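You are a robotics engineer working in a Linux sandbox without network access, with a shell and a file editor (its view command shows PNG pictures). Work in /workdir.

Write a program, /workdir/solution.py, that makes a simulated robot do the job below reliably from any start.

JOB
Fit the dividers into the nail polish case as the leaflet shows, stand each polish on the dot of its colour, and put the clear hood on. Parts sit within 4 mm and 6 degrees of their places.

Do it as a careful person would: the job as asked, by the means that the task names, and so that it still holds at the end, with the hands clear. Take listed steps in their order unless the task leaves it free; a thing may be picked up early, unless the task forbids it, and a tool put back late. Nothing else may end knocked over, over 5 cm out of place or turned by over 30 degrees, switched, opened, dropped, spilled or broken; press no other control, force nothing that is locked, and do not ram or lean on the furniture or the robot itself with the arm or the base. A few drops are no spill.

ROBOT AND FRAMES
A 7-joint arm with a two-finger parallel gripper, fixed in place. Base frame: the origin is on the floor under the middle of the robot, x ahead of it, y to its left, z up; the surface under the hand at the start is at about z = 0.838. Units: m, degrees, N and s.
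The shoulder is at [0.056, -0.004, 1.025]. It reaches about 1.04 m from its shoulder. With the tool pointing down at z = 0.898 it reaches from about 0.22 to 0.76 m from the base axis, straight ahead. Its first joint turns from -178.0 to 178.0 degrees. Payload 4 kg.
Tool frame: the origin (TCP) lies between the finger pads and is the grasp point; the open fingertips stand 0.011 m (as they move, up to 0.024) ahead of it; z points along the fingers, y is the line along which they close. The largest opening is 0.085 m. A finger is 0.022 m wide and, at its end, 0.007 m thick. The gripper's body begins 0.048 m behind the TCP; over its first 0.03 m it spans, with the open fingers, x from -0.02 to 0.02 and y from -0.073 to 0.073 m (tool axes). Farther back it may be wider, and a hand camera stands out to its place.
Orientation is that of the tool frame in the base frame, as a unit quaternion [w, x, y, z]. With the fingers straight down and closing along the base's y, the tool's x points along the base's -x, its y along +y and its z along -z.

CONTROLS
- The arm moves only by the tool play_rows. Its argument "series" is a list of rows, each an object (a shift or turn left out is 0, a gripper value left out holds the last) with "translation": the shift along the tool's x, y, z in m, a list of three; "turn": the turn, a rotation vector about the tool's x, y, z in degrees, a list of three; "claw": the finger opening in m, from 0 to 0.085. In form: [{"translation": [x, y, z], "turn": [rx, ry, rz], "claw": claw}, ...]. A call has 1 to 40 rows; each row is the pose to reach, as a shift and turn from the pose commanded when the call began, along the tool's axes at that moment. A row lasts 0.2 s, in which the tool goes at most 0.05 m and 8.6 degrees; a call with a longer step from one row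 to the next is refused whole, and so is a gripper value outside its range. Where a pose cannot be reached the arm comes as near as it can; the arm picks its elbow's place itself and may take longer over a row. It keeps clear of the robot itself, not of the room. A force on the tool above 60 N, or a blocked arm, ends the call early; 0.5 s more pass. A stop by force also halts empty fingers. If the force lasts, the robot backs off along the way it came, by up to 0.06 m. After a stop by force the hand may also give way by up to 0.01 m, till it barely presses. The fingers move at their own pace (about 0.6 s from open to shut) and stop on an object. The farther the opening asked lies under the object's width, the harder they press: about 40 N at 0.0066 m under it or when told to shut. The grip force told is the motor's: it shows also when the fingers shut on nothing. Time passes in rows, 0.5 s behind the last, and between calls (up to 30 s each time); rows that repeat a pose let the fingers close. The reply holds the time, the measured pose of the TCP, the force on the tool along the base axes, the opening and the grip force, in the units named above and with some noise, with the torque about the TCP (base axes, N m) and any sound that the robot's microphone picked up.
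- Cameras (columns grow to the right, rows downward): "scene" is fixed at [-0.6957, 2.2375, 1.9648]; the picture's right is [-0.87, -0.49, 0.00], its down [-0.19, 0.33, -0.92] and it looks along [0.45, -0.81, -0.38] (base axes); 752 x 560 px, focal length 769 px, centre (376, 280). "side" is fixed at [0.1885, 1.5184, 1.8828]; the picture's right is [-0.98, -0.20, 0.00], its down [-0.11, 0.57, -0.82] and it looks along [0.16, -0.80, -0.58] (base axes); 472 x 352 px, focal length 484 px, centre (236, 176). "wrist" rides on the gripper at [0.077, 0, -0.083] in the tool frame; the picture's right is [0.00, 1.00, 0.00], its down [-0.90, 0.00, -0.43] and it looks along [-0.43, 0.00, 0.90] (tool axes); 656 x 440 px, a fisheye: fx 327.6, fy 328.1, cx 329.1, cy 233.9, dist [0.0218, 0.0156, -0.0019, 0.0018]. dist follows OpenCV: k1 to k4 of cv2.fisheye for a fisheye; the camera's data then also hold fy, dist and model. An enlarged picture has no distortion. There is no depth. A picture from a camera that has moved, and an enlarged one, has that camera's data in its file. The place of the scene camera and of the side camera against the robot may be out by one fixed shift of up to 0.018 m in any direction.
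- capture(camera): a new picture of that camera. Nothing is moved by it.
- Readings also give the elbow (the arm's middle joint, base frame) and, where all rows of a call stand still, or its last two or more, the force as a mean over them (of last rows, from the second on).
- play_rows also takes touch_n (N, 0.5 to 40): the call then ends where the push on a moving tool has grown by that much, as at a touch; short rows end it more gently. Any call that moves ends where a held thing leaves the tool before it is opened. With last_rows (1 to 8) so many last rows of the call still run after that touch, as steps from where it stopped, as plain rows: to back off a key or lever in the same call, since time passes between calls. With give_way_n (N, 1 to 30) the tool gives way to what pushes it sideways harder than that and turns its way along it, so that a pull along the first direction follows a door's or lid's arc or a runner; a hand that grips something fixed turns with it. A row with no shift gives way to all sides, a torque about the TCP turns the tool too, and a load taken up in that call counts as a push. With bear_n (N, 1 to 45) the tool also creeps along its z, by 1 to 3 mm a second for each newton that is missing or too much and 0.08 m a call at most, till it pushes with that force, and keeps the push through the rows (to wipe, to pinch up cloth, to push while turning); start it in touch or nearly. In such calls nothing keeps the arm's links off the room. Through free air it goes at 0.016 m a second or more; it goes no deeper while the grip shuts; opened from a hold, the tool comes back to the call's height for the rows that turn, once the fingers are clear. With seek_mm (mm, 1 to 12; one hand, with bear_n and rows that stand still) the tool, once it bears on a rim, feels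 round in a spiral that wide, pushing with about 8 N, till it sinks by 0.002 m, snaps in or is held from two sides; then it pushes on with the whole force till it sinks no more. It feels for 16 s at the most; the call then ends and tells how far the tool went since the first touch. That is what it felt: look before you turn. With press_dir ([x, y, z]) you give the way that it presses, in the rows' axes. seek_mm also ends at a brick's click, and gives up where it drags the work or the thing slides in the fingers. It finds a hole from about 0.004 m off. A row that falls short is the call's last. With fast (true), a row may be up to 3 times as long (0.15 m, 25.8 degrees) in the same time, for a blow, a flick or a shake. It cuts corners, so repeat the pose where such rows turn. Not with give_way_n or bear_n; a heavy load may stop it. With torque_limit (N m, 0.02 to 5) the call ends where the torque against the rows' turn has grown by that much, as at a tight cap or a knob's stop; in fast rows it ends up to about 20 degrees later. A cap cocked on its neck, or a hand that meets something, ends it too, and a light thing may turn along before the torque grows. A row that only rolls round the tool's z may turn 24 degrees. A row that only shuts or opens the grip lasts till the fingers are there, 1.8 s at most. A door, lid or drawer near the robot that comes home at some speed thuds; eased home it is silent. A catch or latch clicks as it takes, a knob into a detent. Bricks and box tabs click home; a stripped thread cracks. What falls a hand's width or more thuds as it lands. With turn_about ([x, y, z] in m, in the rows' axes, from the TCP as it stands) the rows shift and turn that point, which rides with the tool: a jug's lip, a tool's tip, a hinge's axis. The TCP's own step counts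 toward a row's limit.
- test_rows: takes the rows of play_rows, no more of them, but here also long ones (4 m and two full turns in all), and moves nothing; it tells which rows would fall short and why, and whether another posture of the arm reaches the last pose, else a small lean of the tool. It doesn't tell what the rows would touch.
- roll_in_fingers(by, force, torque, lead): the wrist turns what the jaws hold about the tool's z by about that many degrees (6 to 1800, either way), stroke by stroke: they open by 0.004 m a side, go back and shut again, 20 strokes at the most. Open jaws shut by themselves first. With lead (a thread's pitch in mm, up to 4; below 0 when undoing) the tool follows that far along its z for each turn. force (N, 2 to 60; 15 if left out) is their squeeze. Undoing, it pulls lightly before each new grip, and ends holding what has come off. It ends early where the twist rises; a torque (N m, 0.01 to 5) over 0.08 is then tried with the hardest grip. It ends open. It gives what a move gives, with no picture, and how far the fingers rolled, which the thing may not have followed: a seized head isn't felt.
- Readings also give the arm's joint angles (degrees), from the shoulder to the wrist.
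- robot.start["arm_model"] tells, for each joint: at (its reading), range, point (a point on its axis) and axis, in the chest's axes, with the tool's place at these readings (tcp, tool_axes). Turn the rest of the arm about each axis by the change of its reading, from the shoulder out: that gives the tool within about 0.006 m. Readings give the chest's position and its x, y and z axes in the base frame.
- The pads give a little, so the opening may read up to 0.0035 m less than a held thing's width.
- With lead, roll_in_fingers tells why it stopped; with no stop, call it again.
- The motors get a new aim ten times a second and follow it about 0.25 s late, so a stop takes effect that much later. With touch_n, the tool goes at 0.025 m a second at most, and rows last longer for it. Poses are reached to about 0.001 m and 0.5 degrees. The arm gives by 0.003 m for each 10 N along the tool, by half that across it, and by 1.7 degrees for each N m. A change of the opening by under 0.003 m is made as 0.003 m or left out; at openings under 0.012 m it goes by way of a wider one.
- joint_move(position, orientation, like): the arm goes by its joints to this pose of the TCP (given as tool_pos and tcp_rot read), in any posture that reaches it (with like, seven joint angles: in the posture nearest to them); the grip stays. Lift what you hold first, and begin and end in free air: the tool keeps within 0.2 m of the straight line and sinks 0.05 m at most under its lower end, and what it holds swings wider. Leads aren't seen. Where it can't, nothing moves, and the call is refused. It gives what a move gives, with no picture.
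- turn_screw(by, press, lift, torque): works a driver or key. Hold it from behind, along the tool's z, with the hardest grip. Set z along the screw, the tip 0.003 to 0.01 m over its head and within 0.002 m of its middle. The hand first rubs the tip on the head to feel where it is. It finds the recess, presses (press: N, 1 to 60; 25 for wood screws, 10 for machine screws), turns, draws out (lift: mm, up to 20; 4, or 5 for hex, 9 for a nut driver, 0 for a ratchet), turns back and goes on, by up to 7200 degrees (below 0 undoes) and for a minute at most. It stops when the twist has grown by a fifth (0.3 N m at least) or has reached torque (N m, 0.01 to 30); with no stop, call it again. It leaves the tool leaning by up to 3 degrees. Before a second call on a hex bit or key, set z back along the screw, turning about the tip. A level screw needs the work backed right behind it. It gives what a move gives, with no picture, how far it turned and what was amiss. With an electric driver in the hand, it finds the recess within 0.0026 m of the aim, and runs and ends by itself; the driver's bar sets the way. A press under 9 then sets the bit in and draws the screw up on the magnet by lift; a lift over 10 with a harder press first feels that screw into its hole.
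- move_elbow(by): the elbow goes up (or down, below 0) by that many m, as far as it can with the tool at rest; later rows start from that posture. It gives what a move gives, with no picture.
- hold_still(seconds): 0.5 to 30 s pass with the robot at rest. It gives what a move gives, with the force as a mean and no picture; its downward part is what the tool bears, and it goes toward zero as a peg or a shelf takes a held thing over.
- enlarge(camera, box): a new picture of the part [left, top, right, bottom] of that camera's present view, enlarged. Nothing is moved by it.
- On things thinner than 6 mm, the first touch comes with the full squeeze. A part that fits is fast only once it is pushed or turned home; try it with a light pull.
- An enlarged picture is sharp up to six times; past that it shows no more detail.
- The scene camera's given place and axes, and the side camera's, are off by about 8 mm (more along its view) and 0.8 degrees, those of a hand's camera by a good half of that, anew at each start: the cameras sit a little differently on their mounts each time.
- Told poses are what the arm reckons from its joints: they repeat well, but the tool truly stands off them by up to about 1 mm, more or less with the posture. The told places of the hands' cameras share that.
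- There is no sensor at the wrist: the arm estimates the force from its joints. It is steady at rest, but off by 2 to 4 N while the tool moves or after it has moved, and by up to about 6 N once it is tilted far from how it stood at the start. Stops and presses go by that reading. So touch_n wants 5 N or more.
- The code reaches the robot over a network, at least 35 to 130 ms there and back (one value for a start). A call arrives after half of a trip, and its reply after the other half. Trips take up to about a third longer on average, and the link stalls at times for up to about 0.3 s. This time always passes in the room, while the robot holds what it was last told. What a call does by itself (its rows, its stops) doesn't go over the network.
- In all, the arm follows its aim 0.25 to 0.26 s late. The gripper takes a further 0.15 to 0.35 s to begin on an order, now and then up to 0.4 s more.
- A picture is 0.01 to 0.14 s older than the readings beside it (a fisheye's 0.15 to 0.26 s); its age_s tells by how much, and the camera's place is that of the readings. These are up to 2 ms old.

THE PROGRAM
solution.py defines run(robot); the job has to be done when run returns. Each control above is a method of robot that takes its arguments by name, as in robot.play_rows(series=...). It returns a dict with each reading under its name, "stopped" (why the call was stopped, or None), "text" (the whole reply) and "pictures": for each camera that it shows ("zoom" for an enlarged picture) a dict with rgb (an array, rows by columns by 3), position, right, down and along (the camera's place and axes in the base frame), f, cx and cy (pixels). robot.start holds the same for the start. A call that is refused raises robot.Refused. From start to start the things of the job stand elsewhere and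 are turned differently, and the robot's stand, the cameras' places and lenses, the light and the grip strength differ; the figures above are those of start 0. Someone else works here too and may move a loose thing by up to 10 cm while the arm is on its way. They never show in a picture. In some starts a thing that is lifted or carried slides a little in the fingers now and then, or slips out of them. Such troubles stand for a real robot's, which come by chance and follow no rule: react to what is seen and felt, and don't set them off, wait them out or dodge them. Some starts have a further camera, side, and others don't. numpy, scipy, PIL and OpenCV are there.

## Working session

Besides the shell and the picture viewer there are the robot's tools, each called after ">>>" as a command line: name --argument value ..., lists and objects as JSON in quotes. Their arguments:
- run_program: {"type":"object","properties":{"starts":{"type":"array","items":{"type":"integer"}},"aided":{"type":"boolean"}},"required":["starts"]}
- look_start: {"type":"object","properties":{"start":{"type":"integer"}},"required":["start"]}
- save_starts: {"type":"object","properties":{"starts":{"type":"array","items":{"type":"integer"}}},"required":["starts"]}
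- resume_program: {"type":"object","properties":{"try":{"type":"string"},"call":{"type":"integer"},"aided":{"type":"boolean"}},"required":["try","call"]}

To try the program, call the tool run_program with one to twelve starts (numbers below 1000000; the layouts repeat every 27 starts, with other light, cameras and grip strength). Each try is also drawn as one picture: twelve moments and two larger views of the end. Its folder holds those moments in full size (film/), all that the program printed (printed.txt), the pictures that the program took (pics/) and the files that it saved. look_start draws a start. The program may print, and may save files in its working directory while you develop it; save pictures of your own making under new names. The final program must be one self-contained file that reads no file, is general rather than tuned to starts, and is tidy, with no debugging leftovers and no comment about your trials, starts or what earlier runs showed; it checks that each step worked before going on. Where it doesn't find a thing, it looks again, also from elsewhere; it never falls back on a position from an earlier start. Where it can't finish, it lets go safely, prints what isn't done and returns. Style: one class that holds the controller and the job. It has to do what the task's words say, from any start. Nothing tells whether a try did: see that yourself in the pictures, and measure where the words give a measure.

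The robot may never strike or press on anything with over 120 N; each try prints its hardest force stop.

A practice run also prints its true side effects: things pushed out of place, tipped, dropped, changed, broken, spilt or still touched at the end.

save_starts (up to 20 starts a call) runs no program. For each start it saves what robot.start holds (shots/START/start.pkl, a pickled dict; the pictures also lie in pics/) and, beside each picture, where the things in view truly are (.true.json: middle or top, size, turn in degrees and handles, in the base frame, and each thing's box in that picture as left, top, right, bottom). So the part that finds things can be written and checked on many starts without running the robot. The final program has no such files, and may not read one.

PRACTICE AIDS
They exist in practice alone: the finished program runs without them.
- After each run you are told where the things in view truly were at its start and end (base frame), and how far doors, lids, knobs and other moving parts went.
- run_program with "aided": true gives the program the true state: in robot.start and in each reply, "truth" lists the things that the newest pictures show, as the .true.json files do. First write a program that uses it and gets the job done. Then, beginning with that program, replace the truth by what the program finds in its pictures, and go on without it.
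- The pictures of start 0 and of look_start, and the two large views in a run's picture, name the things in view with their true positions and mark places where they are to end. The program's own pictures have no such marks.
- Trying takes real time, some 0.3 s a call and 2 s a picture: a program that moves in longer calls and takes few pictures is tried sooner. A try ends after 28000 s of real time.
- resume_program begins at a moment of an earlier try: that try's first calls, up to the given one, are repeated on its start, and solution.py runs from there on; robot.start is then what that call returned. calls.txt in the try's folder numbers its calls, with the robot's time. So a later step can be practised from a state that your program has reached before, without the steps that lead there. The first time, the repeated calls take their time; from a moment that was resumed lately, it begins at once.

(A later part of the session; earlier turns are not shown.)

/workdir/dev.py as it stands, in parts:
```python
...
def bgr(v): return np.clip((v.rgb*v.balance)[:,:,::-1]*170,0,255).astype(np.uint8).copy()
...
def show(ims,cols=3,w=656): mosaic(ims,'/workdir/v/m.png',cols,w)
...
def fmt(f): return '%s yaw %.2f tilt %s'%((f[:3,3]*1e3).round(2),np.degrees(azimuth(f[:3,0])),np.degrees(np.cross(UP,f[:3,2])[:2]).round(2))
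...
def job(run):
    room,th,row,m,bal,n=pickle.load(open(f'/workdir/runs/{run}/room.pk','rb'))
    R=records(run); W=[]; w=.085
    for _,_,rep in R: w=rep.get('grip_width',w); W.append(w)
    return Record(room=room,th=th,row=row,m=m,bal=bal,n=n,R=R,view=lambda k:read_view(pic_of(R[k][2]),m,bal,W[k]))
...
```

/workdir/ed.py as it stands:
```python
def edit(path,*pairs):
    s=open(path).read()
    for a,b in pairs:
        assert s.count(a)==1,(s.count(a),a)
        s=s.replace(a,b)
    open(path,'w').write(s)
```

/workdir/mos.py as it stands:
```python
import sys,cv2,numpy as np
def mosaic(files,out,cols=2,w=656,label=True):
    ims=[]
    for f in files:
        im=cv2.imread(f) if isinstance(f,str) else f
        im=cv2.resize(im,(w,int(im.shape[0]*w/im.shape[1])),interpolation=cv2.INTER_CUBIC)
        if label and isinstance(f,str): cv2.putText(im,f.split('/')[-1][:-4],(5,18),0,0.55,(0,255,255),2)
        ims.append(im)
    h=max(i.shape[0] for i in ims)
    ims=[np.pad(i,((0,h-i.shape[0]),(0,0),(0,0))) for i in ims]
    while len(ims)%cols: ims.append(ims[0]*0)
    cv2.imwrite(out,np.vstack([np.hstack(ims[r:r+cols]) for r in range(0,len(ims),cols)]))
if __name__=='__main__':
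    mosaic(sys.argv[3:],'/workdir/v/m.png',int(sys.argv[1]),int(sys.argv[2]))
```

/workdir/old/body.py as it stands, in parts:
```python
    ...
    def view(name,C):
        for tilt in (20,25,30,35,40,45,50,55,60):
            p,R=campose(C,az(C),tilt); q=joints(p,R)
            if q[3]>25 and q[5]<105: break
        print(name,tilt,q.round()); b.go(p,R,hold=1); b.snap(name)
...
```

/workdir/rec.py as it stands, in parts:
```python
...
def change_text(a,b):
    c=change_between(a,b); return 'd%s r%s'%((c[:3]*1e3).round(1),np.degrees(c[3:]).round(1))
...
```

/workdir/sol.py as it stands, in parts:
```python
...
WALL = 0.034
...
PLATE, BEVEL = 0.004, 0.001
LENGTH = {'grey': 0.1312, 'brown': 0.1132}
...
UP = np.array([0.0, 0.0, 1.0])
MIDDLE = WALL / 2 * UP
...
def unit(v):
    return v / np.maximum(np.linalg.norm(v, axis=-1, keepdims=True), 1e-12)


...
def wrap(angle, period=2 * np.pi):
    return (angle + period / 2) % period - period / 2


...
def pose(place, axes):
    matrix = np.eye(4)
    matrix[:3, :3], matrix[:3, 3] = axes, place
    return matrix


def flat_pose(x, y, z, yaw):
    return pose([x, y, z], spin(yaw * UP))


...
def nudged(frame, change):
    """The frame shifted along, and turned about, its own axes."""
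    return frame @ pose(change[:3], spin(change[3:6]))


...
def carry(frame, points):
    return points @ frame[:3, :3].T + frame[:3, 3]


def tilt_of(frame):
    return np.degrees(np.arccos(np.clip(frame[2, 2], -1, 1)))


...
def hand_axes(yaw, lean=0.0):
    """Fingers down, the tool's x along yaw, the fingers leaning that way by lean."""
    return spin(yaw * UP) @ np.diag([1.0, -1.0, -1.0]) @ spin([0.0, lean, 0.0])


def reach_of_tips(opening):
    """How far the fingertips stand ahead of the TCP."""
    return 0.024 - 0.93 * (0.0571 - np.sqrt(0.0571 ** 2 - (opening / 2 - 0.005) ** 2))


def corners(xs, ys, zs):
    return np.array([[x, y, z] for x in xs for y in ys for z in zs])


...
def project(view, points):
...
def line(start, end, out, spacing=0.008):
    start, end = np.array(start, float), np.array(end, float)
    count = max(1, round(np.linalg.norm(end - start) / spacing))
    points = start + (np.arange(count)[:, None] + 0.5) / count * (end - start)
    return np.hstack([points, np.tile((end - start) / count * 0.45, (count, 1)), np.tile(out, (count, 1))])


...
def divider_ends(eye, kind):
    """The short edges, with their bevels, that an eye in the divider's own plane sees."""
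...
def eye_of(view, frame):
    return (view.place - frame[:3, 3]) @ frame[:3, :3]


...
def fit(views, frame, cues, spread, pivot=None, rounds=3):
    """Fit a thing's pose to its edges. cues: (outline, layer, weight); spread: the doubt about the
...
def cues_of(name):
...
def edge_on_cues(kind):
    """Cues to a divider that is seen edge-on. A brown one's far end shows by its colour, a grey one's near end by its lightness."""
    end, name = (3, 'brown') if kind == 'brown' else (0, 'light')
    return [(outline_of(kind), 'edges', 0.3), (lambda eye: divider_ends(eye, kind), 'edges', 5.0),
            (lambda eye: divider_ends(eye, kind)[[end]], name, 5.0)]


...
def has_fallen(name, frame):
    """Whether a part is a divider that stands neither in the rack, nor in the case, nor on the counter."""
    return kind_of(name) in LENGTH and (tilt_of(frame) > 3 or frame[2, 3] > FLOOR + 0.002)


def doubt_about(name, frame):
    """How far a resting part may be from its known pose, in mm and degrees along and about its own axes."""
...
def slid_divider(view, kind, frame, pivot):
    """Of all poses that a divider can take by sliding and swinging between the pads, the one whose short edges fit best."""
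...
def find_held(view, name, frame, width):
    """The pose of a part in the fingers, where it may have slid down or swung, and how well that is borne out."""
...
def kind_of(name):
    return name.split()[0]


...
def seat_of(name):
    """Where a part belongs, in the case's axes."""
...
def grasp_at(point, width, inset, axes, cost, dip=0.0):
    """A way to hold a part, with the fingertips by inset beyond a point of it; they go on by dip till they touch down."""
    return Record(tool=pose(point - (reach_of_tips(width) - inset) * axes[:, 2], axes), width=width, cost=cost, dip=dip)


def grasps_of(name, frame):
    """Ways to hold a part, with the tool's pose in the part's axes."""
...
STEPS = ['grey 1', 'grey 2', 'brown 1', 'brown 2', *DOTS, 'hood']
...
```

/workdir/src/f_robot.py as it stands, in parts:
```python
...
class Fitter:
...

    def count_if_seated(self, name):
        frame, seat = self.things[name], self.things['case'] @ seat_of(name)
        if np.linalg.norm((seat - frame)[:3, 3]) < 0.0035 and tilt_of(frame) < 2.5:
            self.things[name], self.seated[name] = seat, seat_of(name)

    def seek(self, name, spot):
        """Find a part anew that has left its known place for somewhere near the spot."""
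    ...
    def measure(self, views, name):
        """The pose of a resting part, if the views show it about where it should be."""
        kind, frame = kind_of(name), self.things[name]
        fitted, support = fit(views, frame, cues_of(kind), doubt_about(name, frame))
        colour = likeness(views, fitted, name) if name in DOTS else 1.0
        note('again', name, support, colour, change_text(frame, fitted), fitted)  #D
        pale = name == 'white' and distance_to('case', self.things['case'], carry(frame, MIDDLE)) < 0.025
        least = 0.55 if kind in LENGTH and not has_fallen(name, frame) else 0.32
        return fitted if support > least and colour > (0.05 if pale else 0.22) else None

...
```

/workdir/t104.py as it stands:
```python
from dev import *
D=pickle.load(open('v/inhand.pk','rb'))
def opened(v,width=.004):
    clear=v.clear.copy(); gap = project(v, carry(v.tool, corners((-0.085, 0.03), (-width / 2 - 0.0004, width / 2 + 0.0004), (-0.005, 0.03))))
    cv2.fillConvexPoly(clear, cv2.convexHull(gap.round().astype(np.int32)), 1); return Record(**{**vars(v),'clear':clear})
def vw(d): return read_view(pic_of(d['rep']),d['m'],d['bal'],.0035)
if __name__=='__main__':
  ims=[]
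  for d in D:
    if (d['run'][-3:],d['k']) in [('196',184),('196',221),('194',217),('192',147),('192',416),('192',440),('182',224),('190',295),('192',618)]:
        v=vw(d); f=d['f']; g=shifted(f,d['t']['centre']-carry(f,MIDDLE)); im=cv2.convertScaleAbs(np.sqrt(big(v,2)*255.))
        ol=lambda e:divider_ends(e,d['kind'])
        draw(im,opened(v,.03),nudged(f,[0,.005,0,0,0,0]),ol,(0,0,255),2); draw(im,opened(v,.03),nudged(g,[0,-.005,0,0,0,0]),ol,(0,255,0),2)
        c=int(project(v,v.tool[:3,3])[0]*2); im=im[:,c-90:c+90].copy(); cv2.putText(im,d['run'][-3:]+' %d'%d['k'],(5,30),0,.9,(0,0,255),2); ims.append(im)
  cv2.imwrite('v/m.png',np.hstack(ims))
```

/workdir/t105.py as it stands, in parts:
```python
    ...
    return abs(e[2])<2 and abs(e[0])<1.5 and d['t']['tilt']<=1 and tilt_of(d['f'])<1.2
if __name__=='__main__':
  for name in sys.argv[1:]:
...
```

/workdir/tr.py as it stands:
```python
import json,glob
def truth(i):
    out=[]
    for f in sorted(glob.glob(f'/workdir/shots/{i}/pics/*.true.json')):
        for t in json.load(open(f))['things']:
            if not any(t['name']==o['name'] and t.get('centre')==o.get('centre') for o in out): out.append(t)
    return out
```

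View /workdir/v/m.png

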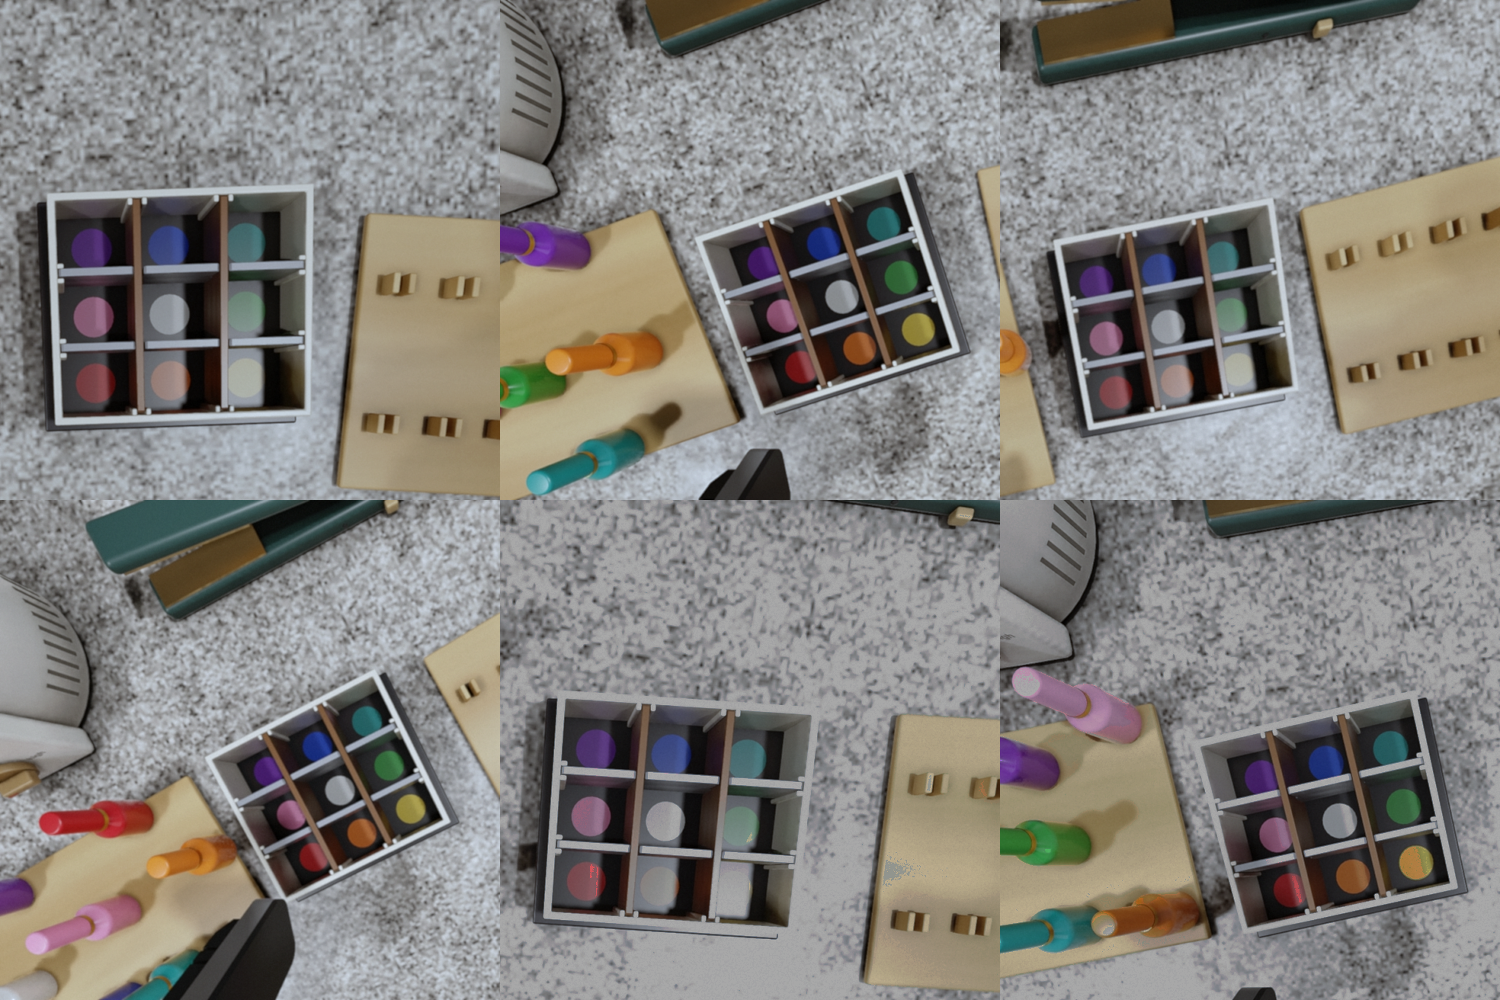

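```bash
cd /workdir && sed -n 443,456p runs/037_start216/log.txt | cut -c1-220; cat > t111.py <<'E'
from dev import *
J=job('037_start216')
case=flat_pose(.5836,-.1005,.85,np.radians(-91.3)); ims=[]
for n in (351,403):
    Z=[k for k in range(n-8,n+1) if J.R[k][0]=='enlarge'][-3:]
    for k in Z:
        v=J.view(k); c,s=fit([v],case,cues_of('case'),[1.5,1.5,.01,.01,.01,1]); print(k,'case',round(s,2),fmt(c),J.R[k][2]['pictures']['zoom'].get('age_s'))
        im=bgr(v)
        for name in STEPS[2:4]:
            f=case@seat_of(name); a,s=fit([v],f,cues_of('brown'),doubt_about(name,f)); print('   ',name,round(s,2),fmt(a))
E
OMP_NUM_THREADS=1 python3 t111.py
```

```text
[341]    play 3 [584.6 -77.2 957.3] err [ 0.2 -0.4 -0.1] 0.3 F [2.6, 0.7, -1.0] w 0.0041 40.9 q [-9 34  0 76  0 70  7]  
[342]    play 6 [584.6 -77.2 927.6] err [-0.1  0.3 -0.5] 0.2 F [2.0, 1.0, -0.4] w 0.0041 41.1 q [-8 36  0 78  0 66  7]  
[343]    play 24 [584.6 -77.2 880.6] err [-0.1  0.2  5.6] 0.3 F [2.4, -0.9, -1.5] w 0.0041 41.1 q [-8 38  0 82  0 60  7] stopped in row 24: the force on the tool changed by as much as was asked; the commanded pose now li
[343] lowered -0.0014
[344]    play 3 [584.5 -77.  886.2] err [0.  0.1 0. ] 0.0 F [2.7, -0.8, -1.9] w 0.018 0.1 q [-8 38  0 82  0 60  7]  
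[345]    play 5 [584.5 -77.  916.2] err [ 0.  -0.7  0. ] 0.1 F [2.1, 1.9, -1.4] w 0.018 0.1 q [-8 36  0 80  0 64  7]  
[346]    play 4 [584.5 -77.2 961.2] err [ 0.3 -0.4  0.2] 0.5 F [2.2, -0.2, -3.7] w 0.044 0.1 q [-9 34  0 75  0 71  8]  
[346]   route 1.0 8
[347]    play 9 [ 499.4  -27.6 1065.7] err [ 0.6 -0.  -0.4] 0.3 F [2.1, -0.6, -2.3] w 0.0852 0.0 q [ -5   5  -1 101   0  54   0]  
[348]   route 1.0 8
[349]    play 9 [ 501.8 -155.7 1065.7] err [0.7 0.  0.5] 0.3 F [2.1, 1.5, -2.7] w 0.0852 0.0 q [-14   8   7  97  -1  55   2]  
[351] case again 0.8858 d[0.2 0.4 0. ] r[0.  0.  0.1] [ 583.6 -100.5  850. ] yaw -91.3 tilt [-0. -0.]
[351] again grey 1 0.678 1.0 d[0.  0.4 0. ] r[ 0.6  0.  -0.1] [ 604. -101.  850.] yaw -91.4 tilt [-0.  -0.6]
[351] SEAT grey 1 0.3734
348 case 0.82 [ 583.59 -100.16  850.  ] yaw -91.30 tilt [-0. -0.] 0.185
    brown 1 0.73 [ 583.24 -122.65  850.  ] yaw -1.71 tilt [-0.02  0.  ]
    brown 2 0.72 [584.05 -76.43 850.  ] yaw -1.50 tilt [ 0.28 -0.01]
350 case 0.86 [ 583.72 -100.68  850.  ] yaw -91.24 tilt [ 0. -0.] 0.178
    brown 1 0.67 [ 583.07 -123.57  850.  ] yaw -1.64 tilt [ 0.02 -0.  ]
    brown 2 0.77 [583.93 -77.54 850.  ] yaw -1.30 tilt [ 0.13 -0.  ]
351 case 0.83 [ 583.63 -100.5   850.  ] yaw -91.27 tilt [ 0. -0.] 0.177
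    brown 1 0.73 [ 583.07 -123.43  850.  ] yaw -1.49 tilt [ 0.07 -0.  ]
    brown 2 0.77 [584.32 -77.45 850.  ] yaw -1.41 tilt [ 0.43 -0.01]
400 case 0.83 [ 583.53 -100.29  850.  ] yaw -91.32 tilt [-0. -0.] 0.186
    brown 1 0.73 [ 583.2  -122.83  850.  ] yaw -1.78 tilt [ 0.01 -0.  ]
    brown 2 0.75 [584.06 -76.59 850.  ] yaw -1.48 tilt [ 0.3  -0.01]
402 case 0.86 [ 583.72 -100.36  850.  ] yaw -91.27 tilt [ 0. -0.] 0.179
    brown 1 0.65 [ 583.12 -123.05  850.  ] yaw -1.64 tilt [ 0.03 -0.  ]
    brown 2 0.77 [583.98 -77.04 850.  ] yaw -1.32 tilt [ 0.26 -0.01]
403 case 0.85 [ 583.56 -100.25  850.  ] yaw -91.29 tilt [ 0. -0.] 0.179
    brown 1 0.77 [ 583.12 -123.04  850.  ] yaw -1.55 tilt [ 0.35 -0.01]
    brown 2 0.8 [584.4  -77.01 850.  ] yaw -1.38 tilt [ 0.44 -0.01]
```

```bash
cd /workdir && cat > e1.py <<'E'
from ed import edit
edit('src/f_robot.py',
("""        least = 0.55 if kind in LENGTH and not has_fallen(name, frame) else 0.32
""","""        least = 0.32 if kind not in LENGTH or has_fallen(name, frame) else 0.42 if name in self.seated else 0.55
"""),
("""    def count_if_seated(self, name):
        frame, seat = self.things[name], self.things['case'] @ seat_of(name)
        if np.linalg.norm((seat - frame)[:3, 3]) < 0.0035 and tilt_of(frame) < 2.5:
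""","""    def count_if_seated(self, name):
        \"\"\"Put a part on the list if it is in its place. A brown divider that is right down can only be the right way up.\"\"\"
        frame, seat = self.things[name], self.things['case'] @ seat_of(name)
        tilt = abs(wrap(tilt_of(frame), 180 if kind_of(name) == 'brown' else 360))
        if np.linalg.norm(carry(seat, MIDDLE) - carry(frame, MIDDLE)) < 0.0035 and tilt < 2.5:
"""))
E
python3 e1.py; grep -n "in hand grey 1\|lowered\|LOST\|PLAN" runs/037_start217/log.txt | cut -c1-170 | head -30; cat src/e_arm.py src/e_plan.py
```

```text
73:[63] PLAN grey 1 seat m24.4 e2.04 w4 lean 1>0 q7 12>-84 [0.    0.    0.075]
84:[72] in hand grey 1 0.707 d[ 4.8  0.1 -5. ] r[ 0.   3.9 -0. ] [407.2 406.3 930.2] yaw -36.0 tilt [-2.4 -3.1]
87:[75] in hand grey 1 0.8432 d[-5.4 -0.1  4.9] r[ 0. -4.  0.] [394. 415. 920.] yaw -36.3 tilt [2.5 3.4]
90:[78] in hand grey 1 0.8207 d[ 0.1 -0.2  0.2] r[-0.  -0.1  0. ] [401.5 411.2 924.8] yaw -36.4 tilt [0.1 0. ]
95:[82] lowered -0.0006
106:[90] PLAN grey 2 seat m24.4 e2.04 w4 lean 1>0 q7 13>-84 [0.    0.    0.075]
117:[98] LOST grey 2 [504.8 306.9 958.7] yaw 24.6 tilt [0.8 0.8] None
204:[163] PLAN grey 2 seat m19.4 e2.30 w4 lean 61>0 q7 102>-84 [-0.095  0.046  0.058]
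213:[169] PLAN grey 2 seat m17.8 e1.48 w4 lean 61>0 q7 -84>-89 [-0.094  0.045  0.059]
230:[183] lowered 0.0002
243:[191] PLAN brown 1 seat m23.4 e1.19 w4 lean 1>0 q7 19>7 [0.    0.    0.075]
254:[199] PLAN brown 1 seat m23.0 e1.19 w4 lean 0>0 q7 29>7 [0.    0.    0.075]
263:[206] LOST brown 1 [545.2 219.2 966. ] yaw 54.0 tilt [-0.3  0.1] None
350:[271] PLAN brown 1 seat m23.1 e1.19 w4 lean 1>0 q7 30>7 [0.    0.    0.075]
366:[284] lowered 0.0311
375:[291] lowered -0.0015
390:[299] PLAN hood [533.7 -13.2 838. ] yaw 144.0 tilt [0. 0.] m21.9 e2.80 w24 lean 0>0 q7 -4>10 [0.   0.   0.09]
405:[311] lowered -0.0001
410:[315] PLAN brown 2 seat m22.9 e1.19 w4 lean 1>0 q7 33>2 [0.    0.    0.075]
421:[323] LOST brown 2 [472.7 318.4 968.3] yaw 53.6 tilt [-0.3 -0.2] None
496:[375] PLAN brown 2 seat m11.1 e0.53 w4 lean 58>10 q7 -76>4 [-0.093  0.041  0.063]
512:[388] lowered -0.0007


# ------------------------------------------------------------------ the arm

SHOULDER = np.array([0.06, 0.0, 1.025])
UPPER_ARM, FOREARM, HAND = 0.421, 0.3145, 0.3095


def joints_for(tools):
    """The joint angles, in degrees, that reach a pose, or each of several, with the elbow up."""
    x, y, z = (tools[..., :3, 3] - HAND * tools[..., :3, 2] - SHOULDER).T
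    bend = np.arccos(np.clip((x * x + y * y + z * z - UPPER_ARM ** 2 - FOREARM ** 2) / (2 * UPPER_ARM * FOREARM), -1, 1))
    lift = np.arctan2(np.hypot(x, y), z) - np.arctan2(FOREARM * np.sin(bend), UPPER_ARM + FOREARM * np.cos(bend))
    forearm = Rotation.from_euler('ZY', np.stack([np.arctan2(y, x), lift + bend], -1))
    rest = forearm.inv().as_matrix() @ tools[..., :3, :3]
    return np.degrees([np.arctan2(y, x), lift, 0 * x, bend, -np.arctan2(rest[..., 1, 2], rest[..., 0, 2]),
                       np.arccos(np.clip(rest[..., 2, 2], -1, 1)), -np.arctan2(-rest[..., 2, 1], rest[..., 2, 0])])


def slack(tools):
    """How many degrees the nearest joint keeps from an awkward angle; below 0 the pose is out of reach."""
    first, _, _, elbow, roll, wrist, twist = joints_for(tools)
    return np.min([150 - abs(first), elbow - 16, 140 - elbow, 120 - abs(roll), wrist - 14, 113 - wrist, 160 - abs(twist)], 0)


def straight(start, end, step=0.04, turn=7.0):
    change = turn_of(start[:3, :3].T @ end[:3, :3])
    shift = end[:3, 3] - start[:3, 3]
    count = int(max(np.linalg.norm(shift) / step, np.degrees(np.linalg.norm(change)) / turn)) + 1
    return [pose(start[:3, 3] + part * shift, start[:3, :3] @ spin(part * change))
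            for part in np.arange(1, count + 1) / count]


def swung(start, end, step=0.04):
    """Poses round the arm's base from start to end, on which the last joint never has to wrap."""
    def terms(tool):
        offset = tool[:3, 3] - SHOULDER
        return np.array([azimuth(offset), np.hypot(*offset[:2]), offset[2], joints_for(tool)[6],
                         *(tool[:3, 2] @ spin(azimuth(offset) * UP))])

    first, last = terms(start), terms(end)
    marks = [start]
    for part in np.arange(1, 60) / 60:
        angle, radius, height, twist, *way = first + part * (last - first)
        tool = pose(SHOULDER + radius * heading(angle) + height * UP, spin(angle * UP) @ along(unit(np.array(way))))
        marks.append(nudged(tool, [0, 0, 0, 0, 0, np.radians(joints_for(tool)[6] - twist)]))
    marks.append(end)
    effort = np.cumsum([max(np.linalg.norm(b[:3, 3] - a[:3, 3]) / step,
                            np.degrees(np.linalg.norm(turn_of(a[:3, :3].T @ b[:3, :3]))) / 7.0)
                        for a, b in zip(marks, marks[1:])])
    count = int(effort[-1]) + 1
    poses = []
    for at in np.interp(np.arange(1, count + 1) / count * effort[-1], [0, *effort], np.arange(61))[:-1]:
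        a, b = marks[int(at)], marks[int(at) + 1]
        poses.append(pose(a[:3, 3] + at % 1 * (b[:3, 3] - a[:3, 3]),
                          a[:3, :3] @ spin(at % 1 * turn_of(a[:3, :3].T @ b[:3, :3]))))
    return poses + [end]


def eye_pose(place, yaw, lean):
    """The tool's pose that puts the camera at a place; yaw counts from the arm's own direction."""
    axes = hand_axes(azimuth(place - SHOULDER) + np.radians(yaw), np.radians(lean))
    return pose(place - axes @ CAMERA, axes)


# ------------------------------------------------------------------ planning

SPARE = 0.014
TIGHT = 0.2


def seat_of(name):
    """Where a part belongs, in the case's axes."""
    kind, side = kind_of(name), 1 if name.endswith('1') else -1
    if kind in DOTS:
        return flat_pose(*PITCH * DOTS[kind], 0.0, 0.0)
    if kind == 'grey':
        return flat_pose(0.0, side * SLOT['brown'], 0.0, 0.0)
    return flat_pose(side * SLOT['grey'], 0.0, 0.0, np.pi / 2) if kind == 'brown' else np.eye(4)


def rise_of(name):
    """How high over a place a part is brought before it is lowered."""
    return 0.075 if kind_of(name) in LENGTH else 0.09


def turns_of(name, frame):
    """The turns about its own z that leave a part the same."""
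    count = 2 if name not in DOTS else 24 if tilt_of(frame) < 10 else 72
    return np.array([flat_pose(0, 0, 0, 2 * np.pi * k / count) for k in range(count)])


def grasp_at(point, width, inset, axes, cost, dip=0.0):
    """A way to hold a part, with the fingertips by inset beyond a point of it; they go on by dip till they touch down."""
    return Record(tool=pose(point - (reach_of_tips(width) - inset) * axes[:, 2], axes), width=width, cost=cost, dip=dip)


def grasps_of(name, frame):
    """Ways to hold a part, with the tool's pose in the part's axes."""
    def leaning(lean, yaw=0):
        return hand_axes(np.radians(yaw), np.radians(lean))

    if name == 'hood':
        return [grasp_at((KNOB_TOP - 0.009) * UP, 2 * KNOB, 0.010 - abs(lean) / 7000, leaning(lean, yaw), 0.0)
                for yaw in range(0, 180, 15) for lean in range(-40, 41, 10)]
    if has_fallen(name, frame):
        by_faces = [grasp_at(np.array([x, 0, WALL]), PLATE, inset, leaning(lean), 40 * abs(x) - 60 * inset, 0.0015)
                    for x in (-0.04, 0.0, 0.04) for lean in range(-30, 31, 10) for inset in (0.018, 0.013, 0.008)]
        return by_faces + [grasp_at(MIDDLE + [x, 0, 0], WALL, -abs(lean) / 5300, spin([np.pi / 2, 0, 0]) @ leaning(lean, yaw),
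                                    30 * abs(x) + abs(lean) / 5, 0.002) for lean in (0, -18, 18) for yaw in (0, 180)
                           for x in np.linspace(-1, 1, 7 if lean else 15) * (LENGTH[kind_of(name)] / 2 - (0.012 if lean else 0.003))]
    if name not in DOTS:
        return [grasp_at((WALL - 0.008) * UP, PLATE, inset, leaning(lean), -60 * inset)
                for lean in range(-30, 31, 5) for inset in (0.014, 0.009, 0.004)]
    widest = 45 if tilt_of(frame) < 10 else 130
    grasps = [grasp_at(height * UP, width, inset, leaning(lean), cost - 60 * inset) for lean in range(-widest, widest + 1, 5)
              for height, width, cost in ((0.058, 0.016, 0.0), (0.016, 0.0296, 0.3)) for inset in (0.010, 0.007, 0.004)]
    if tilt_of(frame) > 45:
        grasps += [grasp_at(0.007 * UP, 0.0296, 0.005, leaning(side * lean), 0.6) for side in (-1, 1) for lean in range(115, 181, 5)]
        grasps += [grasp_at(TALL / 2 * UP, TALL, inset, spin([side * np.pi / 2, 0, 0]), 2.0 - 60 * inset)
                   for side in (-1, 1) for inset in (0.007, 0.004)]
    return grasps


def ease_of(room, things, name, frame, tools, rises, width):
    """How easily the open hand comes down its rise to each pose on a part: 1 is with comfort, 0 means touching."""
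    balls = hand_balls(width + SPARE) + [0, 0, reach_of_tips(width) - reach_of_tips(width + SPARE), 0]
    others = {other: place for other, place in things.items() if other != name}
    ease = np.minimum(slack(tools) / 6, 3.0)
    for part in (0.0, 1.0, 0.5, 0.25, 0.75, 0.12):
        alive = ease > TIGHT
        if alive.any():
            raised = tools[alive]
            raised[:, :3, 3] += part * rises[alive]
            ease[alive] = np.min([ease[alive], slack(raised) / 6, room_at(room, others, raised, balls) / 0.01,
                                  3.0 * (room_at(None, {name: frame}, raised, balls) > (0.003 if width == TALL else 0.007))], 0)
    return ease


def best_turns(room, things, name, frame, grasps, slanting=False):
    """For each grasp of a part at this pose: the best merit, its ease, and the turn of the part that gives it.
    The hand comes straight down or, slanting, along its fingers."""
    turns, found = turns_of(name, frame), []
    for grasp in grasps:
        tools = frame @ turns @ grasp.tool
        rises = -0.12 * tools[:, :3, 2] if slanting else np.tile(rise_of(name) * UP, (len(tools), 1))
        ease = ease_of(room, things, name, frame, tools, rises, grasp.width)
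        awkward = (np.degrees(np.arccos(np.clip(-tools[:, 2, 2], -1, 1))) / 35) ** 1.5 + (joints_for(tools)[6] / 130) ** 2
        merit = 10 * np.minimum(ease, 1) + np.minimum(ease, 2) - awkward - 2 * slanting
        k = np.argmax(merit)
        found.append(Record(grasp=grasp, merit=merit[k], ease=ease[k], turn=turns[k], rise=rises[k]))
    return [option for option in found if option.ease > TIGHT]


def plan_move(room, things, name, goals, slanting=False):
    """The best way to take a part to one of the goals, given as (pose, cost), or None."""
    grasps = grasps_of(name, things[name])
    picks = {id(pick.grasp): pick for pick in best_turns(room, things, name, things[name], grasps, slanting)}
    plans = []
    for goal, cost in goals:
        for put in best_turns(room, things, name, goal, [pick.grasp for pick in picks.values()]):
            pick = picks[id(put.grasp)]
            plans.append(Record(name=name, grasp=put.grasp, pick=pick.turn, rise=pick.rise, put=put.turn, goal=goal, pick_ease=pick.ease,
                                ease=min(pick.ease, put.ease), merit=pick.merit + put.merit - cost - put.grasp.cost))
    return best_of(plans)


def ease_in(plan):
    return plan.ease if plan else 0.0


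def best_of(plans):
    return max(filter(None, plans), key=lambda plan: plan.merit, default=None)


def resting_places(room, things, name):
    """Goals on the bare counter: upright, or for a lying bottle also lying another way."""
    frame, others = things[name], {other: place for other, place in things.items() if other != name}
    upright = flat_pose(*frame[:2, 3], COUNTER, azimuth(frame[:3, 0]))
    goals = [(shifted(upright, shift), 1.5 + 3 * np.linalg.norm(shift)) for shift in free_spots(room, others, upright, name, 4)]
    if tilt_of(frame) > 45:
        for turn in (-np.pi / 2, np.pi / 2):
            lying = lying_polish(frame[:3, 3], azimuth(frame[:3, 3] - SHOULDER) + turn)
            goals += [(shifted(lying, shift), 8.0) for shift in free_spots(room, others, lying, name, 1)]
    return goals


def ledges_of(hood):
    """Poses in which a divider lies flat on the hood, its top edge standing out so far that its faces can be pinched."""
    outs = [heading(k * np.pi / 2) for k in range(4)]
    return [hood @ pose(out * (abs(out) @ HOOD + 0.014 - WALL) + (HOOD[2] + PLATE / 2) * UP,
                        np.column_stack([np.cross(UP, out), UP, out])) for out in outs]


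def brink_cost(room, frame):
    """The cost of handling a part so near the counter's front edge that it could fall to the floor."""
    away = room.row[:3, 1]
    return 7 * ramp(frame[:3, 3] @ away - np.percentile(room.grid[room.counter] @ away, 0.5), 0.13, 0.06)


def plan_rescue(room, things, name, seat):
    """The next move for a fallen divider: by its faces to its seat, else by its edges onto the hood,
    which may first have to go to a place with room beside it."""
    def onward(there):
        return plan_move(room, there, name, [(seat, 0.0)], slanting=True)

    def laying(hood, least):
        there = {**things, 'hood': hood}
        nexts = [(ledge, onward({**there, name: ledge})) for ledge in ledges_of(hood)]
        goals = [(ledge, brink_cost(room, ledge) - then.merit) for ledge, then in nexts if ease_in(then) > least]
        move = plan_move(room, there, name, goals, slanting=True)
        return move and Record(**{**vars(move), 'ease': move.pick_ease})

    plan = onward(things)
    if ease_in(plan) > 0.35 or 'hood' not in things:
        return plan
    plan = max(plan, laying(things['hood'], 0.55), key=ease_in)
    if ease_in(plan) > 0.35 or things[name][2, 3] > COUNTER + HOOD[2]:
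        return plan
    for hood, _ in resting_places(room, things, 'hood'):
        if np.linalg.norm((hood - things['hood'])[:3, 3]) > 0.02 and ease_in(laying(hood, 0.65)) > ease_in(plan) + 0.22:
            return plan_move(room, things, 'hood', [(hood, 0.0)]) or plan
    return plan


def plan_shove(room, things, name):
    """The best way to slide a fallen divider lengthwise into the open with the shut fingers, or None."""
    frame, others = things[name], {other: place for other, place in things.items() if other != name}
    half, balls, plans = LENGTH[kind_of(name)] / 2, thing_balls(name), []
    for sign, length in product((-1, 1), (0.03, 0.06, 0.09, 0.12)):
        way = sign * heading(azimuth(frame[:3, 0]))
        slid = np.array([shifted(frame, part * length * way + 0.008 * UP) for part in np.linspace(0, 1, 40)])
        gaps, ending = room_at(room, others, slid, balls), carry(np.linalg.inv(room.row), slid[-1, :3, 3])
        if gaps.min() < min(gaps[0], 0.0) - 0.003 or ending[1] < -0.2:
            continue
        over = carry(slid[-1], MIDDLE) + reach_of_tips(WALL) * UP
        hands = np.array([pose(over, hand_axes(azimuth(way) + yaw)) for yaw in (0, np.pi)])
        leeway = np.minimum(room_at(room, others, hands, hand_balls(WALL + SPARE)), 0.68 - np.linalg.norm((over - SHOULDER)[:2]))
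        gain = 100 * np.clip(leeway.max(), -0.02, 0.02) + 4 * length
        for height, aside, yaw in product((0.005, 0.011, 0.017, 0.029), (-0.007, 0.0, 0.007), np.arange(4) * np.pi / 2):
            end = carry(frame, np.array([-sign * half, 0.0, height])) + aside * np.cross(UP, way)
            start = pose(end - 0.02 * way + reach_of_tips(0.0) * UP, hand_axes(azimuth(way) + yaw))
            tools = np.array([shifted(start, part * shift) for shift in (0.09 * UP, (length + 0.01) * way) for part in np.linspace(0, 1, 12)])
            ease = min(slack(tools).min() / 6, room_at(room, others, tools, hand_balls(0.0)).min() / 0.01, 1.0)
            plans.append(Record(start=start, shift=(length + 0.01) * way, ease=ease,
                                merit=ease + gain - 20 * (abs(height - WALL / 2) + abs(aside))))
    return best_of([plan for plan in plans if plan.ease > TIGHT])


def plan_way(room, things, name, seat):
    """The best plan that brings a part to its seat, if one is given, or else to a better place on the counter."""
    if has_fallen(name, things[name]):
        return plan_rescue(room, things, name, seat)
    goals = [] if seat is None else [(seat, 0.0)]
    plan = plan_move(room, things, name, goals) if goals else None
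    if not goals or name in DOTS and ease_in(plan) < 1:
        goals += resting_places(room, things, name)
        plan = plan_move(room, things, name, goals)
    if name in DOTS and ease_in(plan) < 0.8:
        plan = best_of([plan, plan_move(room, things, name, goals, slanting=True)])
    return plan


def plan_route(room, things, start, end, balls):
    """The lowest way from start to end on which the balls keep clear of everything, and its ease."""
    def drawn_in(tool, z, radius):
        offset = level(tool[:3, 3] - SHOULDER, 0.0)
        return pose(level(SHOULDER + unit(offset) * min(np.linalg.norm(offset), radius), z), tool[:3, :3])

    def upright(tool):
        turn = np.arccos(np.clip(-tool[2, 2], -1, 1)) * unit(np.cross(tool[:3, 2], -UP))
        return pose(tool[:3, 3], spin(turn) @ tool[:3, :3])

    ends = np.array([start, end])
    room_at_ends, leeway = room_at(room, things, ends, balls) - 0.002, min(slack(ends).min() - 3, 3)
    routes = []
    for lift, radius, levelled in product((0.0, 0.013, 0.03, 0.06, 0.11, 0.18), (1.0, 0.58, 0.48), (False, True)):
        heights = np.maximum(ends[:, 2, 3], min(ends[:, 2, 3].min() + lift, 1.18))
        first, last = (drawn_in(tool, z, radius) for tool, z in zip(ends, heights))
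        stops = [first, upright(first), upright(last), last] if levelled else [first, last]
        path = straight(start, first) + [tool for a, b in zip(stops, stops[1:]) for tool in [a] + swung(a, b)]
        path += [last] + straight(last, end)
        dense = np.array([tool for a, b in zip([start] + path, path) for tool in straight(a, b, 0.012, 3.0)])
        wanted = np.minimum(0.035, np.min(room_at_ends + 0.25 * np.linalg.norm(dense[:, None, :3, 3] - ends[:, :3, 3], axis=-1), 1))
        ease = 1 + min(np.min((room_at(room, things, dense, balls) - wanted) / np.maximum(wanted, 0.01)),
                       (slack(dense).min() - leeway) / 8)
        routes.append((min(ease, 1) - 0.01 * len(routes), path))
        if ease >= 0.95:
            break
    return max(routes, key=lambda route: route[0])
```

```bash
cd /workdir && cat t109.py | head -50; cat > t112.py <<'E'
from dev import *
J=job('037_start217'); ims=[]
for n in (72,75,78):
    v=J.view(n); g=[x for x in grasps_of('grey 1',flat_pose(0,0,.846,0))]
    g=grasp_at((WALL-.008)*UP,PLATE,.014,hand_axes(0,0),0)
    f=v.tool@np.linalg.inv(g.tool)
    a,s=find_held(v,'grey 1',f,PLATE); print(n,s,change_text(f,a))
    im=bgr(v); ims.append(im.copy())
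    for fr,col in ((f,(0,255,0)),(a,(0,0,255))):
        e=divider_ends(eye_of(v,fr),'grey')
        for p in project(v,carry(fr,e[:,:3])): cv2.line(im,(int(p[0])+(15 if col[1] else -35),int(p[1])),(int(p[0])+(35 if col[1] else -15),int(p[1])),col,1)
    ims[-1]=im
show(ims,3,656)
E
OMP_NUM_THREADS=1 python3 t112.py
```

```text
from t105 import *
for d in D:
    v=vw(d); f=d['f']; t0=time.time(); g,s=find_held(v,d['kind'],f,.004); c=change_between(f,g)
    e0=(carry(f,MIDDLE)-d['t']['centre'])@g[:3,:3]*1e3; e=(carry(g,MIDDLE)-d['t']['centre'])@g[:3,:3]*1e3
    if not(abs(e[0])<1.6 and abs(e[2])<2.6 and abs(tilt_of(g)-d['t']['tilt'])<2):
        print(d['run'],d['k'],d['kind'],d['s'],round(s,2),'old',e0.round(1),round(tilt_of(f),1),'new',e.round(1),round(tilt_of(g),1),'true',d['t']['tilt'],round(time.time()-t0,1))
J=plain('036_start207'); H=np.linalg.inv(J.view(193,.004).tool)@shifted(J.case@seat_of('grey 2'),.075*UP)
for n in (193,197,204,256,336):
    v=J.view(n,.004); g,s=find_held(v,'grey',v.tool@H,.004); print(n,round(s,2),change_text(v.tool@H,g))
72 0.8177819702549518 d[-0.2  0.2 -1. ] r[-0.   0.1  0.1]
75 0.8420334773731725 d[-0.2  0.2 -1. ] r[-0.   0.   0.1]
78 0.821010153675554 d[-0.2  0.2 -1. ] r[-0.   0.1  0. ]
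```

View /workdir/v/m.png

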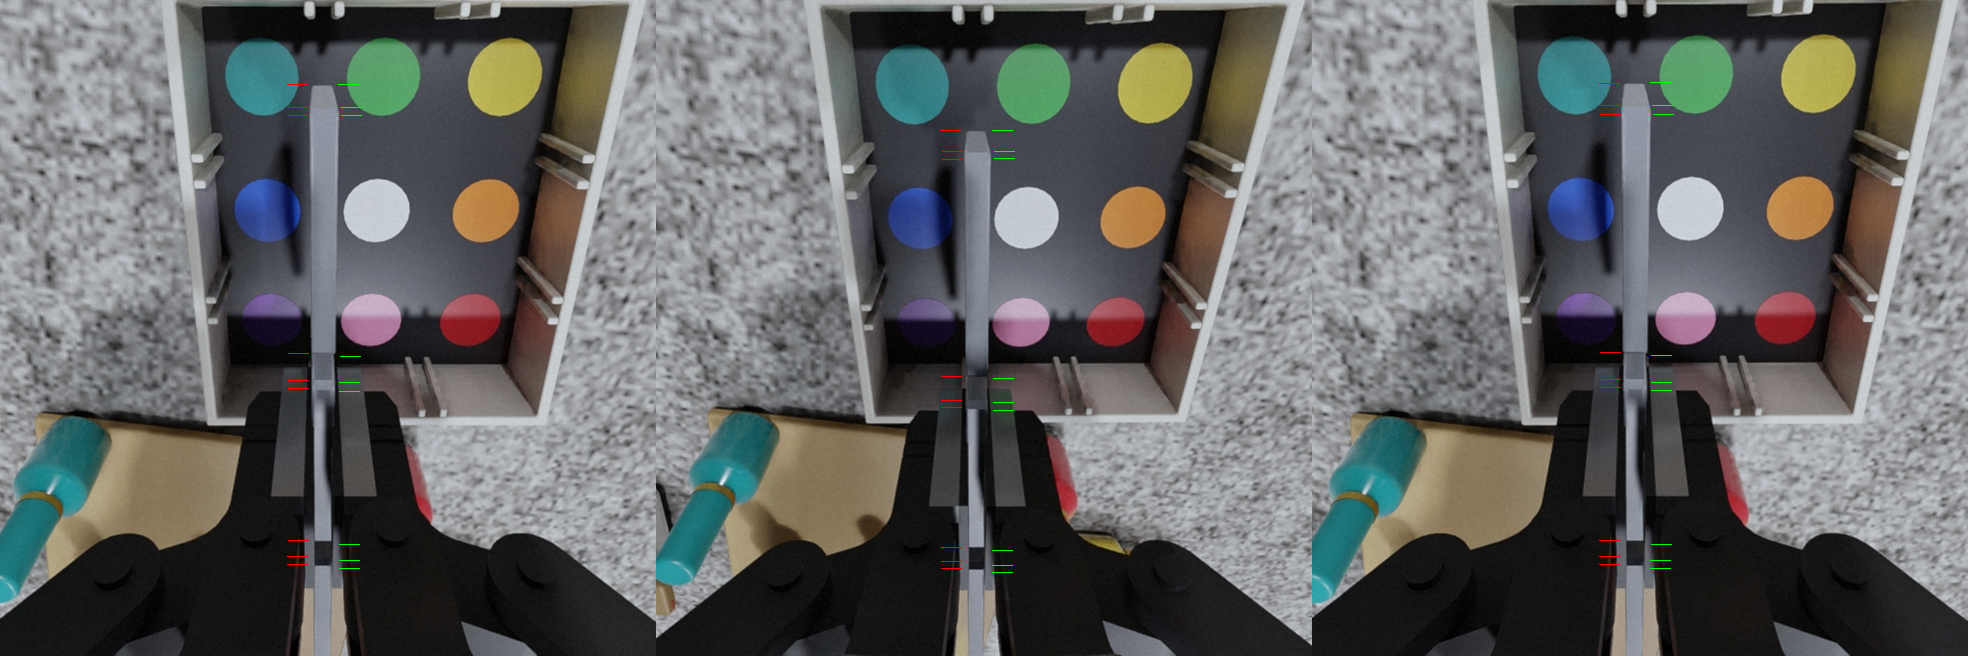

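```bash
cd /workdir && cat t105.py; cat t108.py | head -40; cat > t113.py <<'E'
from t105 import *
rg=np.random.default_rng(1)
J=job('037_start217'); 
def variants(v,kind,f):
    across=v.tool[:3,1]; clear=v.clear.copy(); width=PLATE
    gap = project(v, carry(v.tool, corners((-0.085, 0.03), (-width / 2 - 0.0004, width / 2 + 0.0004), (-0.005, 0.03))))
    cv2.fillConvexPoly(clear, cv2.convexHull(gap.round().astype(np.int32)), 1)
    view, ahead = Record(**{**vars(v), 'clear': clear}), unit(np.cross(across, UP))
    pivot = pose(carry(view.tool, (reach_of_tips(width) - 0.01) * UP), np.column_stack([ahead, across, np.cross(ahead, across)]))
    return [fit([view], g, edge_on_cues(kind), [0.4, 0.3, 1, 0.2, 0.5, 0.3], pivot) for g in (f,slid_divider(view, kind, f, pivot))]
if __name__=='__main__':
  v=J.view(72); g=grasp_at((WALL-.008)*UP,PLATE,.014,hand_axes(0,0),0); f0=v.tool@np.linalg.inv(g.tool)
  for i in range(10):
    f=nudged(f0,rg.standard_normal(6)*[.0005,0,.0005,0,.005,0])
    print([(round(s,2),change_text(f0,a)) for a,s in variants(v,'grey',f)])
E
OMP_NUM_THREADS=1 python3 t113.py
```

```text
from t104 import *
old=find_held
def ends2(eye,kind):
    e=divider_ends(eye,kind); e[:,6]=np.sign(e[:,0]); return e
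def cues2(kind): return [(outline_of(kind),'edges',.3),(lambda e:ends2(e,kind),'edges',5.)]+[(lambda e:ends2(e,kind)[3:],kind,5.) if kind=='brown' else (lambda e:ends2(e,kind)[:1],'light',5.)]
def variant(starts,wide,pen):
    def go(view,name,frame,width):
        v=opened(view); across=v.tool[:3,1]; ahead=unit(np.cross(across,UP)); kind=kind_of(name)
        pivot=pose(carry(v.tool,(reach_of_tips(width)-.01)*UP),np.column_stack([ahead,across,np.cross(ahead,across)]))
        found=[fit([v],frame,cues2(kind),[.8,.3,4,.2,1.5,.3],pivot)]
        for drop,swing,*x in starts:
            g=shifted(nudged(pivot,[sum(x),0,0,0,np.radians(swing),0])@np.linalg.inv(pivot)@frame,-drop*UP)
            f,s=fit([v],g,cues2(kind),wide,pivot); found.append((f,s-pen))
        return max(found,key=lambda i:i[1])
    return go
VAR={'old':old,'a':variant(list(product((0,.007,.014),(-5,0,5))),[2,.3,4,.2,2.5,.3],.1),
 'b':variant(list(product((0,.007,.014),(-5,0,5))),[2,.3,4,.2,2.5,.3],.06),
 'c':variant(list(product((0,.005,.01,.015),(-7,-3.5,0,3.5,7))),[1.5,.3,2.5,.2,1.5,.3],.08)}
P=[(0,0,0),(0,4,0),(0,9,0),(0,2,3.5),(0,2,-3.5),(0,4,7),(3,0,0),(-3,0,0)]
def good(d):
    e=(carry(d['f'],MIDDLE)-d['t']['centre'])@d['f'][:3,:3]*1e3
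    return abs(e[2])<2 and abs(e[0])<1.5 and d['t']['tilt']<=1 and tilt_of(d['f'])<1.2
if __name__=='__main__':
  for name in sys.argv[1:]:
    go=VAR[name]; S={k:np.zeros(len(P),int) for k in LENGTH}; N=Counter(); t0=time.time(); hard=[]
    for d in [d for d in D if good(d)][::2]:
        v=vw(d); f=d['f']; N[d['kind']]+=1
        for i,(x,z,a) in enumerate(P):
            pv=pose(.024*UP,np.eye(3)); prior=nudged(f@pv,[x/1e3,0,z/1e3,0,np.radians(a),0])@np.linalg.inv(pv)
            g,s=go(v,d['kind'],prior,.004); c=change_between(f,g)
            S[d['kind']][i]+=abs(c[0])<.0008 and abs(c[2])<.0025 and abs(c[4])<np.radians(1.5)
    for d in D:
        if not good(d):
            g,s=go(vw(d),d['kind'],d['f'],.004); e=(carry(g,MIDDLE)-d['t']['centre'])@g[:3,:3]*1e3
            hard.append(abs(e[0])<1.6 and abs(e[2])<2.6 and abs(tilt_of(g)-d['t']['tilt'])<2)
    print(name,dict(N),S,'hard',''.join('+' if h else '-' for h in hard),round(time.time()-t0),flush=True)
from t106 import *
go=VAR['e3']; ims=[]
for d in D:
    v=vw(d); f=d['f']; g,s=go(v,d['kind'],f,.004); c=change_between(f,g)
    e0=(carry(f,MIDDLE)-d['t']['centre'])@g[:3,:3]*1e3; e=(carry(g,MIDDLE)-d['t']['centre'])@g[:3,:3]*1e3
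    if not(abs(e[0])<1.6 and abs(e[2])<2.6 and abs(tilt_of(g)-d['t']['tilt'])<2) or good(d) and not (abs(c[0])<.0008 and abs(c[2])<.0025 and abs(c[4])<np.radians(1.5)):
        print(d['run'],d['k'],d['kind'],d['s'],round(s,2),'old',e0.round(1),round(tilt_of(f),1),'new',e.round(1),round(tilt_of(g),1),'true',d['t']['tilt'])
        im=cv2.convertScaleAbs(np.sqrt(big(v,2)*255.)); ol=lambda e:divider_ends(e,d['kind'])
        draw(im,opened(v,.03),nudged(f,[0,.003,0,0,0,0]),ol,(0,0,255),2); draw(im,opened(v,.03),nudged(g,[0,-.003,0,0,0,0]),ol,(0,255,0),2)
        c=int(project(v,v.tool[:3,3])[0]*2); ims.append(im[:,c-70:c+70])
cv2.imwrite('v/m.png',np.hstack(ims[:14]))
[(0.81, 'd[-0.1  0.2 -0.9] r[-0.   0.3  0. ]'), (0.8, 'd[7.9 0.2 5. ] r[-0.  -4.3  0.1]')]
[(0.82, 'd[-0.2  0.2 -1. ] r[-0.  0.  0.]'), (0.76, 'd[7.5 0.2 4.8] r[-0. -4.  0.]')]
[(0.81, 'd[-0.2  0.2 -1. ] r[-0.  0.  0.]'), (0.73, 'd[7.4 0.2 4.7] r[-0.  -3.9  0. ]')]
[(0.82, 'd[-0.3  0.2 -1. ] r[-0.   0.3  0. ]'), (0.67, 'd[7.1 0.2 4.5] r[-0.  -3.7  0. ]')]
[(0.61, 'd[-1.   0.2 -1.6] r[-0.   0.1  0. ]'), (0.82, 'd[-0.3  0.2 -1.1] r[-0.   0.1  0. ]')]
[(0.67, 'd[ 1.   0.2 -0.1] r[-0.  -0.1  0.1]'), (0.67, 'd[7.1 0.2 4.5] r[-0.  -3.7  0.1]')]
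[(0.8, 'd[-0.2  0.2 -0.9] r[-0.  -0.2  0. ]'), (0.69, 'd[7.3 0.2 4.6] r[-0.  -3.8  0. ]')]
[(0.82, 'd[-0.2  0.2 -1. ] r[-0.   0.1  0. ]'), (0.82, 'd[-0.2  0.2 -1. ] r[-0.   0.1  0.1]')]
[(0.8, 'd[-0.   0.2 -0.8] r[-0.   0.3  0.1]'), (0.69, 'd[7.3 0.2 4.6] r[-0.  -3.8  0.1]')]
[(0.73, 'd[ 0.4  0.2 -0.5] r[-0.  -0.3  0.1]'), (0.82, 'd[-0.3  0.2 -1. ] r[-0.   0.2  0.1]')]
```

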